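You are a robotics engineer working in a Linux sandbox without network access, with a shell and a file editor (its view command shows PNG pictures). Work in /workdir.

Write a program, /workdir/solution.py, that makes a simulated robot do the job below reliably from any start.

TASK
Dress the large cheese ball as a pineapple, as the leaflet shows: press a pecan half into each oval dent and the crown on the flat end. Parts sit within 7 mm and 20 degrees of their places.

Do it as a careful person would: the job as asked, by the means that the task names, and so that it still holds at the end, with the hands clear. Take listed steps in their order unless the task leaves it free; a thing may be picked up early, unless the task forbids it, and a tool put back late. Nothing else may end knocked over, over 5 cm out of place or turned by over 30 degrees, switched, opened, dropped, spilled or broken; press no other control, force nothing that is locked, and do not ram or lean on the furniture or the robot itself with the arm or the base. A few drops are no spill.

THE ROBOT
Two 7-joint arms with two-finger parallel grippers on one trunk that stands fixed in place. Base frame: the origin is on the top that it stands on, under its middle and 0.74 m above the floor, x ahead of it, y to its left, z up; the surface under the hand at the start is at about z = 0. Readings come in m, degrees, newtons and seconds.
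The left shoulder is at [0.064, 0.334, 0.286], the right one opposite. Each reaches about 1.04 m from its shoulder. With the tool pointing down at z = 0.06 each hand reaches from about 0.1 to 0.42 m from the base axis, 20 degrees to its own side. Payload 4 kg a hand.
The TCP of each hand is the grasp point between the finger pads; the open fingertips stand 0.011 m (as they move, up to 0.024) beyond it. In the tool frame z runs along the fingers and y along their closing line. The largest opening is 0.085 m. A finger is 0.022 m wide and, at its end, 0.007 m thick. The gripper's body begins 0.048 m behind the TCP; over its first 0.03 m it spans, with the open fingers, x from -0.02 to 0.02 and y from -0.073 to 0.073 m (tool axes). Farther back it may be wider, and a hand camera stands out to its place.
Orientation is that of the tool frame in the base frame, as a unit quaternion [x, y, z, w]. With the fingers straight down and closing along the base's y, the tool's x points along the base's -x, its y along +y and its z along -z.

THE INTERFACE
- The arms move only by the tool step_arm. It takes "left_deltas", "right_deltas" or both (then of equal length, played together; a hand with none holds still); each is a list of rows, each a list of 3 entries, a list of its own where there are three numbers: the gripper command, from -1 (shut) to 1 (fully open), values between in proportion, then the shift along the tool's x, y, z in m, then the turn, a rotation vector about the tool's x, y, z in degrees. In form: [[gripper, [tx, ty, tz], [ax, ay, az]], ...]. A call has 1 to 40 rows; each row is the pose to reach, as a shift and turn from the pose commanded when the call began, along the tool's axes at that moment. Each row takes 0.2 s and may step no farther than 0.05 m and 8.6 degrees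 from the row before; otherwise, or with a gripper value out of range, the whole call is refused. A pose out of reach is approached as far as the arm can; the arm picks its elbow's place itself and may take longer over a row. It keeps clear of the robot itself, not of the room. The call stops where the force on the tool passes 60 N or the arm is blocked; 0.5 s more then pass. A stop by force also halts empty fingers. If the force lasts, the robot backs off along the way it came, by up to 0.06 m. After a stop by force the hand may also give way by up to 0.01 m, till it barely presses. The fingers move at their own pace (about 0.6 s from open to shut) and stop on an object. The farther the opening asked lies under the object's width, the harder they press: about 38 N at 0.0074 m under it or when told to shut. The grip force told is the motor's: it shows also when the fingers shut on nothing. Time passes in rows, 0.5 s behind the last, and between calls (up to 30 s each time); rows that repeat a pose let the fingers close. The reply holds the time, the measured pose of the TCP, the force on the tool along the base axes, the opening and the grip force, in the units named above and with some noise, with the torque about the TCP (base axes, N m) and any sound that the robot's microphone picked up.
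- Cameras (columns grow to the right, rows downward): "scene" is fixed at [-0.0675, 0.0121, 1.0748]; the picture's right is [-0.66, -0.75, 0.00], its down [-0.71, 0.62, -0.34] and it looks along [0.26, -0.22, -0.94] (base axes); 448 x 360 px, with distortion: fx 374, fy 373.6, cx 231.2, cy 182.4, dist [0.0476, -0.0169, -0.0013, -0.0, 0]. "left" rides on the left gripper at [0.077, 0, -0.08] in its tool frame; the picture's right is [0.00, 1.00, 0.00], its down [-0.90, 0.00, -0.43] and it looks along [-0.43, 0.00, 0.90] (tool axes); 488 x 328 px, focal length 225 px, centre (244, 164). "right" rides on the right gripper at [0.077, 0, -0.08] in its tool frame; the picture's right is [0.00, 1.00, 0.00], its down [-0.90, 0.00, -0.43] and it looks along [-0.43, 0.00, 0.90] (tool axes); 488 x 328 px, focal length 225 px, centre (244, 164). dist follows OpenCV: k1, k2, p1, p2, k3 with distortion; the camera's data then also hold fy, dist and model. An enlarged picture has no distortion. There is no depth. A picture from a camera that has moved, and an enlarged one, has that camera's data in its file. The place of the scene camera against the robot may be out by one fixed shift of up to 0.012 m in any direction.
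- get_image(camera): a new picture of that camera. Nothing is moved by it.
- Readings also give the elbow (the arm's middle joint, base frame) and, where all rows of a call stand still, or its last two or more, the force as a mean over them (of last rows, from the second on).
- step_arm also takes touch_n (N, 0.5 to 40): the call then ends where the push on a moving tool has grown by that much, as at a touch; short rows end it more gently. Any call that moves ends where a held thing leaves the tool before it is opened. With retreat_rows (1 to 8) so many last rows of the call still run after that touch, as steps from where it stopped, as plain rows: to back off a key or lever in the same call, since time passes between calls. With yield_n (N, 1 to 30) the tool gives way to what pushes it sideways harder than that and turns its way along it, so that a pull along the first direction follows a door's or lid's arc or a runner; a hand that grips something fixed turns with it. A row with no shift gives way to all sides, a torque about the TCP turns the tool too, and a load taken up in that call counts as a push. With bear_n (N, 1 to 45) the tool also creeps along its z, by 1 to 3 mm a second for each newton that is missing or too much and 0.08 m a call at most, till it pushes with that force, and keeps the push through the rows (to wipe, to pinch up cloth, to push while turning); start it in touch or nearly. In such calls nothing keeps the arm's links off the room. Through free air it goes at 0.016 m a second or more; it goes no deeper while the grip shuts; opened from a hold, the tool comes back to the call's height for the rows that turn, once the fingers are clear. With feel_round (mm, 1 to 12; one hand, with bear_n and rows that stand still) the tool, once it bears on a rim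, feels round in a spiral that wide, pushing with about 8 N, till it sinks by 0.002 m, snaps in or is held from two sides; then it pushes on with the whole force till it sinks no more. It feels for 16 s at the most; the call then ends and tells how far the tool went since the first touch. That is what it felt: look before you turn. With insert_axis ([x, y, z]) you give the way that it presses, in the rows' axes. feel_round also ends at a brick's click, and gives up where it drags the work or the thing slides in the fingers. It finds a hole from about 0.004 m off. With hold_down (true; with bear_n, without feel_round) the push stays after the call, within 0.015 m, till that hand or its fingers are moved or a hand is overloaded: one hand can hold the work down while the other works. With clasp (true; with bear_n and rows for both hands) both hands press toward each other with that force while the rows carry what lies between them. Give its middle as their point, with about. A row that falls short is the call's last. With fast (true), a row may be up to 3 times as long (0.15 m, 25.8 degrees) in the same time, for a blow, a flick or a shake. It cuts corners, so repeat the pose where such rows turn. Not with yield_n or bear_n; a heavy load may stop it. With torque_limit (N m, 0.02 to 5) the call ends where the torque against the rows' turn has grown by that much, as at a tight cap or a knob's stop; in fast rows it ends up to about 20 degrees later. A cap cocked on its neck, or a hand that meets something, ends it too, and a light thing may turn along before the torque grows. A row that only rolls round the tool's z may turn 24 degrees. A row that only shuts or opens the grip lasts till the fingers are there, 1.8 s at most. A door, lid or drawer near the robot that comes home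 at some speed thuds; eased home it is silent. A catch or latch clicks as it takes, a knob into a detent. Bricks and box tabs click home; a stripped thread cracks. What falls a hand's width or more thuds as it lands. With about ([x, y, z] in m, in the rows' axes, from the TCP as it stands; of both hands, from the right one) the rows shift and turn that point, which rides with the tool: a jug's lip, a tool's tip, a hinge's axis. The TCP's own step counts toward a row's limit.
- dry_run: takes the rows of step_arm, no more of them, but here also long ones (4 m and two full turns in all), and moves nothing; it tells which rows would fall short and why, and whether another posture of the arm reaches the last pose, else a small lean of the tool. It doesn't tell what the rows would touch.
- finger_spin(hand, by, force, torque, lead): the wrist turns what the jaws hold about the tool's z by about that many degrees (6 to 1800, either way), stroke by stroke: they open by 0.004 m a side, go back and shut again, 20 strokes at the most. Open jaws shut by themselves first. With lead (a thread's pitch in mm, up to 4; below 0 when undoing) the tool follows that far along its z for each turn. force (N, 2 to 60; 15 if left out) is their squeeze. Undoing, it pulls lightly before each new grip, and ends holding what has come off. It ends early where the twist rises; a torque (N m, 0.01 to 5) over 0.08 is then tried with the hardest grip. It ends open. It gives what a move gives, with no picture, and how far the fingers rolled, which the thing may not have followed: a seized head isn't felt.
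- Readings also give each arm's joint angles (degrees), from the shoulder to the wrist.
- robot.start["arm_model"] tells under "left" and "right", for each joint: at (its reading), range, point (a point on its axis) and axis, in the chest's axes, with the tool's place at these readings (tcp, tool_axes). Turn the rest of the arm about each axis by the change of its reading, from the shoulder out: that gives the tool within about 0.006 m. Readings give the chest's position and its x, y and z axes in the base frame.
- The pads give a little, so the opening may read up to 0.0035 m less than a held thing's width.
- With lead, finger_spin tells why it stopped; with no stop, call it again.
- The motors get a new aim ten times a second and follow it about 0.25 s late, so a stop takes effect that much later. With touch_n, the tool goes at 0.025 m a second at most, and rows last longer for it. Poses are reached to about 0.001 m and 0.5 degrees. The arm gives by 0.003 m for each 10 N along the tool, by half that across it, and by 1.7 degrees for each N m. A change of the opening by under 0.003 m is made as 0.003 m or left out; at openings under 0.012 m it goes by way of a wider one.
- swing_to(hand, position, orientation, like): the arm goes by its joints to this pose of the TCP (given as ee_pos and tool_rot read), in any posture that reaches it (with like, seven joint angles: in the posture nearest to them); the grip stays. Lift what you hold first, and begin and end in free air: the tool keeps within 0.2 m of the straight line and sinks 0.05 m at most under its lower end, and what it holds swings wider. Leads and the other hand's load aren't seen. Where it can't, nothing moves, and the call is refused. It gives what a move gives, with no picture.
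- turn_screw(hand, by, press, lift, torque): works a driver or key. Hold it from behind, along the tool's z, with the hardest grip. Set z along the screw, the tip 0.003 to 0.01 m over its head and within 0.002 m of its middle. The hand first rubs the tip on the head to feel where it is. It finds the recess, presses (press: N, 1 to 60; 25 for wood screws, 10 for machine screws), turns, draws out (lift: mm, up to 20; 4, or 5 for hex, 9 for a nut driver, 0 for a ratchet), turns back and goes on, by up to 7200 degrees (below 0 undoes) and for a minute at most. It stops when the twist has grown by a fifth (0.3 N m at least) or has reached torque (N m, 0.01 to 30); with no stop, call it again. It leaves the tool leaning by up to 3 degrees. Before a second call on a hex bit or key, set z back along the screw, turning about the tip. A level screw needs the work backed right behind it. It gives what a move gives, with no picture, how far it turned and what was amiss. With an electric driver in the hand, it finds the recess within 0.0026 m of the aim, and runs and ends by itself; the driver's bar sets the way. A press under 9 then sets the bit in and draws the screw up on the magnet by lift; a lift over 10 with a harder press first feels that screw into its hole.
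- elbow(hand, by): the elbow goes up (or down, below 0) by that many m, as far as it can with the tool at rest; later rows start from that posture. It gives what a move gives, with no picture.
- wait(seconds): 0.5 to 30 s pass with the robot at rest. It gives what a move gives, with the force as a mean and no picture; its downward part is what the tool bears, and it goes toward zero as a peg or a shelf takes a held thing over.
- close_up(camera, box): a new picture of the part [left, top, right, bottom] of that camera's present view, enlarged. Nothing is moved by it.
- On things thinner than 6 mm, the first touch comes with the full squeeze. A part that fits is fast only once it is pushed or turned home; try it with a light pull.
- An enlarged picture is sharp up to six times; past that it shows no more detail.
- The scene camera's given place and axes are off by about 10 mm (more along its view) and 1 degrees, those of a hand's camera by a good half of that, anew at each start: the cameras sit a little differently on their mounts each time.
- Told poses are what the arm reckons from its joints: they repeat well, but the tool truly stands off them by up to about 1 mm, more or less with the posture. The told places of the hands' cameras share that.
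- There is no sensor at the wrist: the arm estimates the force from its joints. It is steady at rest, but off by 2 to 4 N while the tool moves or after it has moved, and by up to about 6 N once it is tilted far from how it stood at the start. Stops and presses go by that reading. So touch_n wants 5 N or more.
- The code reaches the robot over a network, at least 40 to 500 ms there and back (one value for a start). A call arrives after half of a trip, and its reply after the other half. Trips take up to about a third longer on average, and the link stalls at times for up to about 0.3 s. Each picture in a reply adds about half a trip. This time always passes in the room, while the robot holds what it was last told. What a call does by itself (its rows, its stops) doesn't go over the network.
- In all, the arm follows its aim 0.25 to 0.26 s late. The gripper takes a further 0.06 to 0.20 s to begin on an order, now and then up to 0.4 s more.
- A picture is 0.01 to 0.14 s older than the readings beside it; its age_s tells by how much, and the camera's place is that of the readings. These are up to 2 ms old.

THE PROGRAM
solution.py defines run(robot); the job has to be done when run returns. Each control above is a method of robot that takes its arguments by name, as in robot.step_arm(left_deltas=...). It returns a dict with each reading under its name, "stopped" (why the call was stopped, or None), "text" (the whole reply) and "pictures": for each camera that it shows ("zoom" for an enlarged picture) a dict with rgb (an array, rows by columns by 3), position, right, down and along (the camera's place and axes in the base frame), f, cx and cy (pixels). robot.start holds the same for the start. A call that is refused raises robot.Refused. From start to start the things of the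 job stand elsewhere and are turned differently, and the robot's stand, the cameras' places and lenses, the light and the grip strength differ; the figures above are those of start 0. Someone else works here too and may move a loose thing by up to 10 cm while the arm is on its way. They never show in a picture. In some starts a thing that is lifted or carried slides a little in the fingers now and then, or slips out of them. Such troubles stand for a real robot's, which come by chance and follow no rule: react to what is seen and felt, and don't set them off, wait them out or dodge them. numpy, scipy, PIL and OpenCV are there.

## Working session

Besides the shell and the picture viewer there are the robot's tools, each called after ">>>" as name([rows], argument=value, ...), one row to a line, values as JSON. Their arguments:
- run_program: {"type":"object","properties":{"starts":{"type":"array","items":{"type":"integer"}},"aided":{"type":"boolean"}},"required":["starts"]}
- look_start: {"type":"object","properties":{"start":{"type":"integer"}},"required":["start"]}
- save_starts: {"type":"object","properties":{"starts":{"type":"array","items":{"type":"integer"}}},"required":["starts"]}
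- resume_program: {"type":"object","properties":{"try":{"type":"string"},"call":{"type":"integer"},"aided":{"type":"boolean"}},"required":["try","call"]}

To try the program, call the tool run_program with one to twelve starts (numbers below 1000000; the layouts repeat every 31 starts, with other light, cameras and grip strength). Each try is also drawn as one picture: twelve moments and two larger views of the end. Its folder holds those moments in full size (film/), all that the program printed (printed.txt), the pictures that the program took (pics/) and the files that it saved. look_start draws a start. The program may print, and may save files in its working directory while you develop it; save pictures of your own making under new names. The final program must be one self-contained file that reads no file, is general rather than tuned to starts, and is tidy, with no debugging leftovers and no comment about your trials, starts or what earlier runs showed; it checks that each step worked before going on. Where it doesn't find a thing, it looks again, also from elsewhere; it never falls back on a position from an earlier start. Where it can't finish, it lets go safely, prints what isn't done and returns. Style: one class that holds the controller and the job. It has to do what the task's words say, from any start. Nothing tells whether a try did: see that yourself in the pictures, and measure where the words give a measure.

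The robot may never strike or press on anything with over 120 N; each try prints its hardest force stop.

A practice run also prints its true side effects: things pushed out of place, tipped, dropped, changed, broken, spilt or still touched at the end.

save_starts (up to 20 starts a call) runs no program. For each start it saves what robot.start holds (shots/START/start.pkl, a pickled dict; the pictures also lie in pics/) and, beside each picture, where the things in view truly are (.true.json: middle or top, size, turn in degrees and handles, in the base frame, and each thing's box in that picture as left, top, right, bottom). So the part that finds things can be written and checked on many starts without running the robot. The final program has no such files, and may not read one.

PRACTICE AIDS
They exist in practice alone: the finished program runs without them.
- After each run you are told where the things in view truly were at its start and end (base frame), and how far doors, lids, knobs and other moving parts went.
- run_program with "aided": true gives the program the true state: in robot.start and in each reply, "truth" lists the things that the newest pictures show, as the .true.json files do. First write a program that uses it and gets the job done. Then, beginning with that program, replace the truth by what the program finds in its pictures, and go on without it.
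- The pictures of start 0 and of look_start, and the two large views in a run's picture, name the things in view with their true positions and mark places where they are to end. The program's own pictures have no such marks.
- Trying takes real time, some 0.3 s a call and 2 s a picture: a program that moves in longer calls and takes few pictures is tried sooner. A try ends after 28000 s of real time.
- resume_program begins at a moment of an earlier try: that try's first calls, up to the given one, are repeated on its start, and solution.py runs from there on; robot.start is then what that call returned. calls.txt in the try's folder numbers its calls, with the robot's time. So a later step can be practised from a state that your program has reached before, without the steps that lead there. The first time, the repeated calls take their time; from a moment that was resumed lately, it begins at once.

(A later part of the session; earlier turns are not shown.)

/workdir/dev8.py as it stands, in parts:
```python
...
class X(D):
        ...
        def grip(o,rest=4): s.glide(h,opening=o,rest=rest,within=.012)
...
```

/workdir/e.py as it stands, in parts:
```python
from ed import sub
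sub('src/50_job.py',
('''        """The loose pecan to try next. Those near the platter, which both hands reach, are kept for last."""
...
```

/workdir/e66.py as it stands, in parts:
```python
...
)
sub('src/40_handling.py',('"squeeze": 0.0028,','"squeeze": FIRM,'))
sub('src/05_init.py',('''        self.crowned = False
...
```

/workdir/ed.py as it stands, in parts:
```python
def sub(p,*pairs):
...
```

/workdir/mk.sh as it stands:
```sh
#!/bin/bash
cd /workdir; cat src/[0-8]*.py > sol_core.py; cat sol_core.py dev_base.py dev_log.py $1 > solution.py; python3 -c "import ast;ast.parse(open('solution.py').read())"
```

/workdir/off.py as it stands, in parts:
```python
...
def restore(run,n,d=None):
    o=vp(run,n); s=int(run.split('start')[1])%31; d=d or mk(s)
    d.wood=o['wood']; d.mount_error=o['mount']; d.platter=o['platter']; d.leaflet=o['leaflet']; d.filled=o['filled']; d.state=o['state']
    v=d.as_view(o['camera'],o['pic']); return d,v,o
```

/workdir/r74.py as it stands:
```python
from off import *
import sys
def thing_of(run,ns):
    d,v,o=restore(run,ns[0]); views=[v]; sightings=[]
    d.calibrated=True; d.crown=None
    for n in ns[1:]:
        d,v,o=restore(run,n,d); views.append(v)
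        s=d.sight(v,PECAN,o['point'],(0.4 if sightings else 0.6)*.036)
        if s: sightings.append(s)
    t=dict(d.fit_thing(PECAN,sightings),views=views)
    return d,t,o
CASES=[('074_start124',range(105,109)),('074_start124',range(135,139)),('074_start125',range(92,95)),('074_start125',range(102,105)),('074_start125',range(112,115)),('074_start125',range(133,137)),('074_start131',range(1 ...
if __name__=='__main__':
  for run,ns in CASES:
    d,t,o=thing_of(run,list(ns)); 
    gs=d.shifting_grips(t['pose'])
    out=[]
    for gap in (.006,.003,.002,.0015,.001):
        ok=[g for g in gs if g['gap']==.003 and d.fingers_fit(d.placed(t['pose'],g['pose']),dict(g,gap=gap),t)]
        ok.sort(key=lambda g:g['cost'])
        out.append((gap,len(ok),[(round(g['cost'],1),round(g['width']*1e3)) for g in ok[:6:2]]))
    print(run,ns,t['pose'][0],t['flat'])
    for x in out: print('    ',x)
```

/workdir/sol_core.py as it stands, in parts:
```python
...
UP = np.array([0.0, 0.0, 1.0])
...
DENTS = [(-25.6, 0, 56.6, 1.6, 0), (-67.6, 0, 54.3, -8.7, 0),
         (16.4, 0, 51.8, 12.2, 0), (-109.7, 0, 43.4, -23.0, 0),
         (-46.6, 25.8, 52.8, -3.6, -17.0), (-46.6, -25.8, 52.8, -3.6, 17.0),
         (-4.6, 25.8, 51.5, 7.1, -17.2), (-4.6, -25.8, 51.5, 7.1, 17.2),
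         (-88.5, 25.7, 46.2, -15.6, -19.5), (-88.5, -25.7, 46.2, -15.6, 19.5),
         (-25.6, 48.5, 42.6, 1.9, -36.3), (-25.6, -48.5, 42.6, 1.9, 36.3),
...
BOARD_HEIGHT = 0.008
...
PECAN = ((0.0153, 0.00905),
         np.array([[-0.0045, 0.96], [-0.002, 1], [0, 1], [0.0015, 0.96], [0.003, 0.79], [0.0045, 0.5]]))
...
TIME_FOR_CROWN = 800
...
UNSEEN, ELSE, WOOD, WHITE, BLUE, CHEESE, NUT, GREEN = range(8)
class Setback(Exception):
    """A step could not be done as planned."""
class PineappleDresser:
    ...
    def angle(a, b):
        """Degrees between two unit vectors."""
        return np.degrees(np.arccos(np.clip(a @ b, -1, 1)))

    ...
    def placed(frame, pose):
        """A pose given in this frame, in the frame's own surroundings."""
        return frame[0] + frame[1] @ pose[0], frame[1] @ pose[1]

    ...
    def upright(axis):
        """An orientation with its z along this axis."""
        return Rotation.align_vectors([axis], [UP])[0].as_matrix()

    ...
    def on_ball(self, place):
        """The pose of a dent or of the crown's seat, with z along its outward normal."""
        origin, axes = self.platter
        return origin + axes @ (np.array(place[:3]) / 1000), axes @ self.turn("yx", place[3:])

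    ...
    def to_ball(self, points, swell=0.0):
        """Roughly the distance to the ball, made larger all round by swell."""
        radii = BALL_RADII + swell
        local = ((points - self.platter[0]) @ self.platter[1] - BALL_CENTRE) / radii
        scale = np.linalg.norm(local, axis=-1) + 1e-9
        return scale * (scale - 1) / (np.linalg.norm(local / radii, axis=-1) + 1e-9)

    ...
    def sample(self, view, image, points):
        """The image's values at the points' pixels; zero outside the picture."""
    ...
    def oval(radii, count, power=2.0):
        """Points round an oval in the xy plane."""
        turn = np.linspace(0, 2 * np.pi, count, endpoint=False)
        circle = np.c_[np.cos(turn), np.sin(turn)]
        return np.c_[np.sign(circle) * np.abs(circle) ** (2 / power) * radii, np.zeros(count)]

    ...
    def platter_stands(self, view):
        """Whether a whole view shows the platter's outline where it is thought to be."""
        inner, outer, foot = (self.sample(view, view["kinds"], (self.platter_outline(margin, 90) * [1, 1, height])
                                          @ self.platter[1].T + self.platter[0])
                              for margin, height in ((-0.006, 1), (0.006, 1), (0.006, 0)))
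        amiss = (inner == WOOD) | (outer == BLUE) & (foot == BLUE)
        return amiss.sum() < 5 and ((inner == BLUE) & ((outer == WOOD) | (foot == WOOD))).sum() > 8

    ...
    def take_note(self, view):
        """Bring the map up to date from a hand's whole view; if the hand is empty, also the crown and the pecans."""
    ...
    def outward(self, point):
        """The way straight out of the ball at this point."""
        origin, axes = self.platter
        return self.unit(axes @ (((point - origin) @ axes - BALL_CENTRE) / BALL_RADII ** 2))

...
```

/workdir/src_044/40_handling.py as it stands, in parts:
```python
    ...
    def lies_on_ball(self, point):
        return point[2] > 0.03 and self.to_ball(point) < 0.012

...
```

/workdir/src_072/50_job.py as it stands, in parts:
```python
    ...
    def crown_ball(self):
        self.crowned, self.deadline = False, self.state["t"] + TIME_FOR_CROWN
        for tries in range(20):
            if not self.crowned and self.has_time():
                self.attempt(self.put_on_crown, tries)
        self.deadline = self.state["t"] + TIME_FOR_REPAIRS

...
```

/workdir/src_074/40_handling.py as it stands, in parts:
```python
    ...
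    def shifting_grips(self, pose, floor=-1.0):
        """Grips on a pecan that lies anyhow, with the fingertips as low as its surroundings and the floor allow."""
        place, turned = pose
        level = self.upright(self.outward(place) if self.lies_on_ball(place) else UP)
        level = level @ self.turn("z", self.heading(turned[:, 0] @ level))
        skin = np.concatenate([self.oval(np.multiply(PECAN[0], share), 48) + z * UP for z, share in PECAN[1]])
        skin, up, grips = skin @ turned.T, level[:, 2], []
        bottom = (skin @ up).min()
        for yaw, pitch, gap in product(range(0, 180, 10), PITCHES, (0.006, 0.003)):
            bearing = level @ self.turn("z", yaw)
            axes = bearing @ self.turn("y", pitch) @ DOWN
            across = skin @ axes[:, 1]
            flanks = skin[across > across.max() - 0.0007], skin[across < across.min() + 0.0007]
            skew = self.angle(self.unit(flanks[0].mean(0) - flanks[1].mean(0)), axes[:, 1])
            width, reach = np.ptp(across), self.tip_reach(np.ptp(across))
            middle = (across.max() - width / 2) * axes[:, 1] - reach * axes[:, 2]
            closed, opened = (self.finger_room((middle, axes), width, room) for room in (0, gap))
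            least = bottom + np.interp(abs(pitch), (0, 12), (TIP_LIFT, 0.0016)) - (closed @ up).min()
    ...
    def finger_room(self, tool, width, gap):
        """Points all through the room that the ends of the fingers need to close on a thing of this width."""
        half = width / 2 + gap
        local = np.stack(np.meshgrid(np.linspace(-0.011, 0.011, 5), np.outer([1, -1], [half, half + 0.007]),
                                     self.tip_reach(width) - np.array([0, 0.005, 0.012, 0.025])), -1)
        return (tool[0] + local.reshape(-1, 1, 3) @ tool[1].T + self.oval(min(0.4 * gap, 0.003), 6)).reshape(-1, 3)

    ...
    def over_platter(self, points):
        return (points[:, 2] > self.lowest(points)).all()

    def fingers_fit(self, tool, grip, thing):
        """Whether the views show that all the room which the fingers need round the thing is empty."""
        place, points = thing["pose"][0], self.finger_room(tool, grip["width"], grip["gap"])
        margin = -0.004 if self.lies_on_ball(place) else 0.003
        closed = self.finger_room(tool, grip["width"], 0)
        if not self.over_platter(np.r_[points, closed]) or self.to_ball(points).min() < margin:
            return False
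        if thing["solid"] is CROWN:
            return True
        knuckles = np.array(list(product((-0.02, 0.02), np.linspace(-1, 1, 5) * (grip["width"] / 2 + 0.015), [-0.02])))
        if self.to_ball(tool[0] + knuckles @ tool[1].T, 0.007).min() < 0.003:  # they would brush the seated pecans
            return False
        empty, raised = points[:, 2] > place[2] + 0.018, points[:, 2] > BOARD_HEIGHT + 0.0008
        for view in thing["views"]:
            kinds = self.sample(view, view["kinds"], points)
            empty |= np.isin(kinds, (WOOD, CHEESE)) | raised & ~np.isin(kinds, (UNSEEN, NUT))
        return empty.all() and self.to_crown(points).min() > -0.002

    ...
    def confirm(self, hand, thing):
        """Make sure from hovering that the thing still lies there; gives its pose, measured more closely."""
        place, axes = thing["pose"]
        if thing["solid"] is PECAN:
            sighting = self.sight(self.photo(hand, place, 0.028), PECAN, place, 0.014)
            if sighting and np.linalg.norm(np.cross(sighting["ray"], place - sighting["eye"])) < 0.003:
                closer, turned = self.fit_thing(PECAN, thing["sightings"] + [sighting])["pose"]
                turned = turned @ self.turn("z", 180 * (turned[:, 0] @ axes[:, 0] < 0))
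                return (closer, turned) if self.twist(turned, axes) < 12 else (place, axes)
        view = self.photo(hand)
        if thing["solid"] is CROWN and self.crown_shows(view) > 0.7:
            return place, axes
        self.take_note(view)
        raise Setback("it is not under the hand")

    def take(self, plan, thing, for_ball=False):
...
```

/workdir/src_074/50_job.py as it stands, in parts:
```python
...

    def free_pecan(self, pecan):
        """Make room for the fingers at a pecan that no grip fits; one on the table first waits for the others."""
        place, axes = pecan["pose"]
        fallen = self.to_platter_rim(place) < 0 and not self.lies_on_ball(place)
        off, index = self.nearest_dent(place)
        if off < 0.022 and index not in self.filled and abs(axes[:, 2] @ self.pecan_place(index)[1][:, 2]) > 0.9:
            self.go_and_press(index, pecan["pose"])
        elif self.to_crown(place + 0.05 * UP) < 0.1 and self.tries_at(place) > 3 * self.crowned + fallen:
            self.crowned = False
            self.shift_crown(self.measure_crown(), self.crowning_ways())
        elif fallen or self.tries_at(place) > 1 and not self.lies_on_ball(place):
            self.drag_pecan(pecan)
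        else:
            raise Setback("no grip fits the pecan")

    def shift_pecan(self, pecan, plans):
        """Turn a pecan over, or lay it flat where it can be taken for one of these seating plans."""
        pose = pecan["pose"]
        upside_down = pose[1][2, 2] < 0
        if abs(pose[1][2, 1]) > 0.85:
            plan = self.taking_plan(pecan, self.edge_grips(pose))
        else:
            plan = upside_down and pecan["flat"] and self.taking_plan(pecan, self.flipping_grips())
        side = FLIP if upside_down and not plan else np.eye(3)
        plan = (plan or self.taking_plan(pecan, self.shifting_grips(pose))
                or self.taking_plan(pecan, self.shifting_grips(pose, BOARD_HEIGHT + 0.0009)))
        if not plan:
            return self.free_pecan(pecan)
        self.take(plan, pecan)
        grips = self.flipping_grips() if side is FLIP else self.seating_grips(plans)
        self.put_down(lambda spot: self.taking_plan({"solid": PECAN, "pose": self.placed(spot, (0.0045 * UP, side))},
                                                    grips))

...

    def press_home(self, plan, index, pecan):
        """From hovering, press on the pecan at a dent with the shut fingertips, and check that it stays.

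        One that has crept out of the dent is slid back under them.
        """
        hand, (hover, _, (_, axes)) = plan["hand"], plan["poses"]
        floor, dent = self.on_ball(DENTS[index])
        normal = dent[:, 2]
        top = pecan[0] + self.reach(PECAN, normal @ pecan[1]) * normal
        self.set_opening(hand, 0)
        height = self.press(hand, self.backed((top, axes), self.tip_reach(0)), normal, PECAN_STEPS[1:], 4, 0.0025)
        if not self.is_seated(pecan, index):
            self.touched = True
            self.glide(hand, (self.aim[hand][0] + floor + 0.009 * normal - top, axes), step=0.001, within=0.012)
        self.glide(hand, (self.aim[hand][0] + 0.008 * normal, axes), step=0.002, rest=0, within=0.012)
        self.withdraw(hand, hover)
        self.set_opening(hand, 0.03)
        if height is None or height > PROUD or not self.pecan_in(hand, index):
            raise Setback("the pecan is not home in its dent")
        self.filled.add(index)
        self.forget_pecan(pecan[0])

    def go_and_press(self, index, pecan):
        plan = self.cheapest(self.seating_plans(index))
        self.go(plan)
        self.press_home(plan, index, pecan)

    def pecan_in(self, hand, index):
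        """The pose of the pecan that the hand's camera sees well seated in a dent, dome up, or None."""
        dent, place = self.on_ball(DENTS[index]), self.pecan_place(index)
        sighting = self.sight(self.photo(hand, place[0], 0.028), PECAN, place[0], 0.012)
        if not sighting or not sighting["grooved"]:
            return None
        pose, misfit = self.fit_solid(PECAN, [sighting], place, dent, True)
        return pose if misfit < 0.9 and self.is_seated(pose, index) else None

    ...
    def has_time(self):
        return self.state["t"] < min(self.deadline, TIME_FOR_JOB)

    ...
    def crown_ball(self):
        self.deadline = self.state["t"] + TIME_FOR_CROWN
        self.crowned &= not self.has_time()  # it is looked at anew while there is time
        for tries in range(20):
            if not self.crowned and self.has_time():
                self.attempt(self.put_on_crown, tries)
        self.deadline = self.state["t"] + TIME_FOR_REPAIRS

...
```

View /workdir/v/a.png

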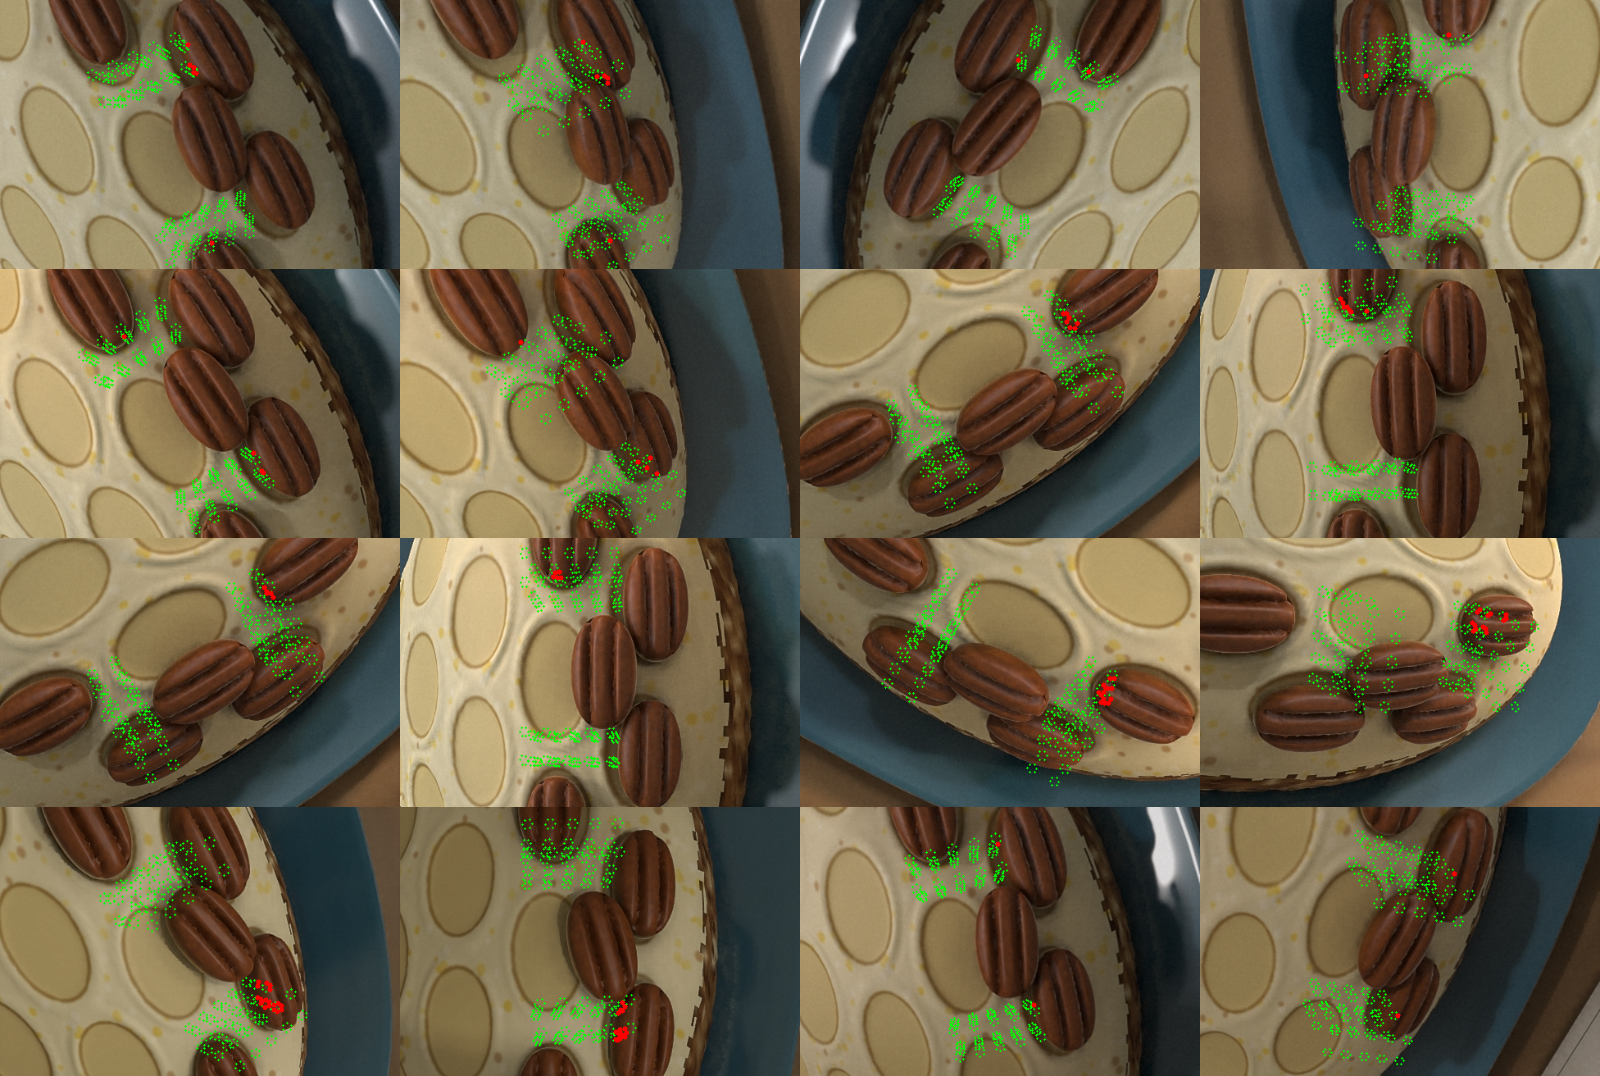

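```bash
cd /workdir && python3 - <<'EOF'
from ed import sub
import re
old=open('src_072/50_job.py').read()
def seg(s,a,b): i=s.index(a); return s[i:s.index(b,i)]
# press_home and free_pecan as they were
sub('src/50_job.py',(('    def press_home','    def go_and_press'),seg(old,'    def press_home','    def pecan_in')),
    (('    def free_pecan','    def shift_pecan'),seg(old,'    def free_pecan','    def shift_pecan')))
EOF
cp src_072/50_job.py /tmp/old50.py; python3 - <<'EOF'
# keep the job file as tested, but for the crown's last look
from ed import sub
import shutil
shutil.copy('/workdir/src_072/50_job.py','/workdir/src/50_job.py')
sub('/workdir/src/50_job.py',('        self.crowned, self.deadline = False, self.state["t"] + TIME_FOR_CROWN\n',
 '        self.deadline = self.state["t"] + TIME_FOR_CROWN\n        self.crowned &= not self.has_time()  # it is looked at anew while there is time\n'))
EOF
python3 - <<'EOF'
from r74 import *
d,t,o=thing_of(CASES[0][0],list(CASES[0][1]))
for i in range(14):
    f,A=d.on_ball(DENTS[i])
    skin=np.concatenate([d.oval(np.multiply(PECAN[0], share), 48) + z * UP for z, share in PECAN[1]])
    p=f+.0045*A[:,2]+skin@A.T
    print(i,'%.1f %.1f'%(1e3*d.to_ball(f),1e3*d.to_ball(p).max()))
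EOF
grep -n "def oval" -A8 src/*.py; grep -n "def feel_to" -A22 src/*.py; grep -n "def grasp" -A16 src/*.py;  grep -n "def crown_shows" -A12 src/*.py
```

```text
0 -1.3 7.8
1 -1.1 8.0
2 -1.2 7.9
3 -0.2 8.9
4 -1.2 7.9
5 -1.2 7.9
6 -1.3 7.8
7 -1.3 7.8
8 -0.7 8.3
9 -0.7 8.3
10 -1.2 7.9
11 -1.2 7.9
12 -0.6 8.5
13 -0.6 8.5
src/25_scene.py:5:    def oval(radii, count, power=2.0):
src/25_scene.py-6-        """Points round an oval in the xy plane."""
src/25_scene.py-7-        turn = np.linspace(0, 2 * np.pi, count, endpoint=False)
src/25_scene.py-8-        circle = np.c_[np.cos(turn), np.sin(turn)]
src/25_scene.py-9-        return np.c_[np.sign(circle) * np.abs(circle) ** (2 / power) * radii, np.zeros(count)]
src/25_scene.py-10-
src/25_scene.py-11-    def leaflet_pattern(self):
src/25_scene.py-12-        """Points in the leaflet's frame, each with what it should show."""
src/25_scene.py-13-        sheet = np.array([[0, 1, 0], [np.sin(LEAFLET_LEAN), 0, np.cos(LEAFLET_LEAN)], [0, 0, 0]])
src/10_motion.py:478:    def feel_to(self, hand, pose):
src/10_motion.py-479-        """Move slowly to the pose; tells whether the hand got there without meeting anything."""
src/10_motion.py-480-        held = self.held
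src/10_motion.py-481-        try:
src/10_motion.py-482-            self.glide(hand, pose, touch_n=10)
src/10_motion.py-483-        except Setback:
src/10_motion.py-484-            if held is not self.held:
src/10_motion.py-485-                raise
src/10_motion.py-486-            return False
src/10_motion.py-487-        return True
src/10_motion.py-488-
src/10_motion.py-489-    def press(self, hand, pose, normal, heights, force, lag=0.006):
src/10_motion.py-490-        """Step down through these heights over the pose till the push has grown by force or the hand lags behind.
src/10_motion.py-491-
src/10_motion.py-492-        Gives the height at which that happened, or None. High up it takes a clearer push, since the reading wanders.
src/10_motion.py-493-        """
src/10_motion.py-494-        pushes = []
src/10_motion.py-495-        for height in heights:
src/10_motion.py-496-            self.glide(hand, (pose[0] + height * normal, pose[1]), rest=3, within=0.012)
src/10_motion.py-497-            pushes.append(normal @ self.state[hand + "_contact_force"])
src/10_motion.py-498-            reached = (self.pose(hand)[0] - pose[0]) @ normal
src/10_motion.py-499-            if pushes[-1] - np.median(pushes) > force + 1500 * max(0, height - 0.0015) or reached > height + lag:
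src/10_motion.py-500-                return reached
src/10_motion.py:469:    def grasp(self, hand, grip):
src/10_motion.py-470-        """Close the fingers no harder than needed: a hard grip squashes a pecan, and jolts the ball in pressing."""
src/10_motion.py-471-        for opening in grip["width"] - grip["squeeze"] - 0.0009 * np.arange(5):
src/10_motion.py-472-            if self.opening[hand] < opening + 0.0035:
src/10_motion.py-473-                self.set_opening(hand, opening + 0.0055)
src/10_motion.py-474-            if self.set_opening(hand, opening) > opening + 0.0012 and self.state[hand + "_grip_force"] > 4.2:
src/10_motion.py-475-                return
src/10_motion.py-476-        raise Setback("the fingers closed on nothing")
src/10_motion.py-477-
src/10_motion.py-478-    def feel_to(self, hand, pose):
src/10_motion.py-479-        """Move slowly to the pose; tells whether the hand got there without meeting anything."""
src/10_motion.py-480-        held = self.held
src/10_motion.py-481-        try:
src/10_motion.py-482-            self.glide(hand, pose, touch_n=10)
src/10_motion.py-483-        except Setback:
src/10_motion.py-484-            if held is not self.held:
src/10_motion.py-485-                raise
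src/28_table.py:27:    def crown_shows(self, view):
src/28_table.py-28-        """The share of green where the middle of the crown's tuft should show."""
src/28_table.py-29-        core = self.crown[0] + self.oval(0.012, 12) @ view["axes"].T
src/28_table.py-30-        return (self.sample(view, view["kinds"], core) == GREEN).mean()
src/28_table.py-31-
src/28_table.py-32-    def note_crown(self, view):
src/28_table.py-33-        for point in self.spot(view, view["kinds"] == GREEN, 0.045, 900, 6000):
src/28_table.py-34-            if self.crown is None or self.to_crown(point) > 0:
src/28_table.py-35-                self.crown = np.r_[point[:2], 0.06], np.eye(3)
src/28_table.py-36-
src/28_table.py-37-    def take_note(self, view):
src/28_table.py-38-        """Bring the map up to date from a hand's whole view; if the hand is empty, also the crown and the pecans."""
src/28_table.py-39-        kinds = self.sample(view, view["kinds"], GRID)
```

```bash
cd /workdir && python3 - <<'EOF'
from ed import sub
sub('src/40_handling.py',
('''        level = self.upright(self.outward(place) if self.lies_on_ball(place) else UP)
''','''        on_ball = self.lies_on_ball(place)
        level = self.upright(self.outward(place) if on_ball else UP)
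'''),
('''PITCHES, (0.006, 0.003)):
            bearing''','''PITCHES, (0.005, 0.002) if on_ball else (0.006, 0.003)):
            bearing'''),
('''        margin = -0.004 if self.lies_on_ball(place) else 0.003
        closed = self.finger_room(tool, grip["width"], 0)
        if not self.over_platter(np.r_[points, closed]) or self.to_ball(points).min() < margin:
''','''        on_ball, off_ball = self.lies_on_ball(place), self.to_ball(points)
        closed = self.finger_room(tool, grip["width"], 0)
        if not self.over_platter(np.r_[points, closed]) or off_ball.min() < (-0.004 if on_ball else 0.003):
'''),
('''        empty, raised = points[:, 2] > place[2] + 0.018, points[:, 2] > BOARD_HEIGHT + 0.0008
''','''        empty = off_ball > 0.011 if on_ball else points[:, 2] > place[2] + 0.018  # higher than other pecans reach
        raised = points[:, 2] > BOARD_HEIGHT + 0.0008
'''),
('''        self.take_note(view)
        raise Setback("it is not under the hand")
''','''        if thing["solid"] is PECAN and self.lies_on_ball(place) and self.platter_stands(view):
            core = place + 0.7 * self.oval(PECAN[0], 12) @ axes.T  # its outline may run into those of its neighbours
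            if (self.sample(view, view["kinds"], core) == NUT).mean() > 0.8:
                return place, axes
        self.take_note(view)
        raise Setback("it is not under the hand")
'''))
EOF
cat > r74c.py <<'EOF'
from r74 import *
import time
for run,ns in CASES+[('074_start119',range(81,85)),('074_start119',range(119,123)),('074_start128',range(88,92)),('074_start128',range(120,124)),('074_start131',range(85,89)),('074_start131',range(97,101))]:
    d,t,o=thing_of(run,list(ns)); t0=time.time()
    ok=[g for g in d.shifting_grips(t['pose'])[::2] if d.fingers_fit(d.placed(t['pose'],g['pose']),g,t)]
    ok.sort(key=lambda g:g['cost']); up=d.outward(t['pose'][0])
    print(run,ns,len(ok),['c%.1f w%.0f g%.0f l%.0f'%(g['cost'],g['width']*1e3,g['gap']*1e3,d.angle(-(t['pose'][1]@g['pose'][1])[:,2],up)) for g in ok[:5]],'%.0fs'%(time.time()-t0))
    n=list(ns)[-1]
    if (run,ns) not in CASES:
        d,v,o=restore(run,n+2,d); place,axes=t['pose']; core = place + 0.7 * d.oval(PECAN[0], 12) @ axes.T
        print('      stands',d.platter_stands(v),(d.sample(v, v["kinds"], core) == NUT).mean(),o['point'])
EOF
time python3 r74c.py
```

```text
074_start124 range(105, 109) 5 ['c4.7 w30 g2 l6', 'c4.9 w31 g2 l12', 'c5.1 w30 g2 l12', 'c6.5 w30 g2 l45', 'c8.1 w20 g2 l45'] 3s
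074_start124 range(135, 139) 2 ['c4.4 w30 g2 l0', 'c5.1 w30 g2 l6'] 3s
074_start125 range(92, 95) 1 ['c4.5 w31 g2 l6'] 2s
074_start125 range(102, 105) 2 ['c3.1 w31 g2 l0', 'c4.4 w31 g2 l6'] 2s
074_start125 range(112, 115) 5 ['c3.0 w31 g2 l0', 'c3.9 w31 g2 l6', 'c4.3 w31 g2 l12', 'c4.5 w31 g2 l6', 'c5.0 w31 g2 l30'] 2s
074_start125 range(133, 137) 0 [] 3s
074_start131 range(120, 123) 4 ['c4.3 w18 g5 l45', 'c4.8 w18 g2 l45', 'c8.0 w22 g2 l30', 'c8.3 w20 g2 l45'] 2s
074_start134 range(94, 97) 4 ['c4.4 w30 g2 l0', 'c4.6 w30 g2 l6', 'c4.8 w30 g2 l12', 'c5.0 w30 g2 l6'] 2s
074_start119 range(81, 85) 66 ['c2.4 w18 g5 l30', 'c2.6 w18 g5 l30', 'c2.7 w18 g5 l30', 'c2.9 w18 g5 l30', 'c3.1 w18 g5 l30'] 3s
      stands True 1.0 None
074_start119 range(119, 123) 31 ['c2.7 w18 g5 l30', 'c3.1 w18 g5 l30', 'c3.6 w18 g2 l30', 'c3.7 w18 g5 l45', 'c3.8 w18 g5 l30'] 2s
      stands True 1.0 None
074_start128 range(88, 92) 28 ['c3.6 w18 g2 l30', 'c3.8 w18 g5 l45', 'c4.0 w18 g2 l30', 'c4.7 w18 g2 l45', 'c4.9 w18 g2 l45'] 3s
      stands True 1.0 None
074_start128 range(120, 124) 5 ['c6.0 w19 g2 l30', 'c6.1 w19 g5 l45', 'c6.3 w19 g5 l45', 'c6.6 w19 g2 l45', 'c7.9 w20 g2 l30'] 3s
      stands True 1.0 None
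074_start131 range(85, 89) 10 ['c4.3 w18 g5 l45', 'c4.8 w18 g2 l45', 'c5.2 w18 g2 l45', 'c5.9 w19 g5 l45', 'c6.8 w19 g2 l45'] 3s
      stands True 1.0 None
074_start131 range(97, 101) 55 ['c3.7 w18 g5 l45', 'c3.8 w18 g2 l30', 'c4.0 w18 g2 l30', 'c4.0 w18 g5 l45', 'c4.5 w18 g2 l30'] 3s
      stands True 1.0 None
real	0m41.995s
user	0m40.658s
sys	0m0.127s
```

```bash
cd /workdir && ./mk.sh dev22.py && awk 'length>120{print FILENAME": "FNR}' src/*.py
```

```text
(no output)
```

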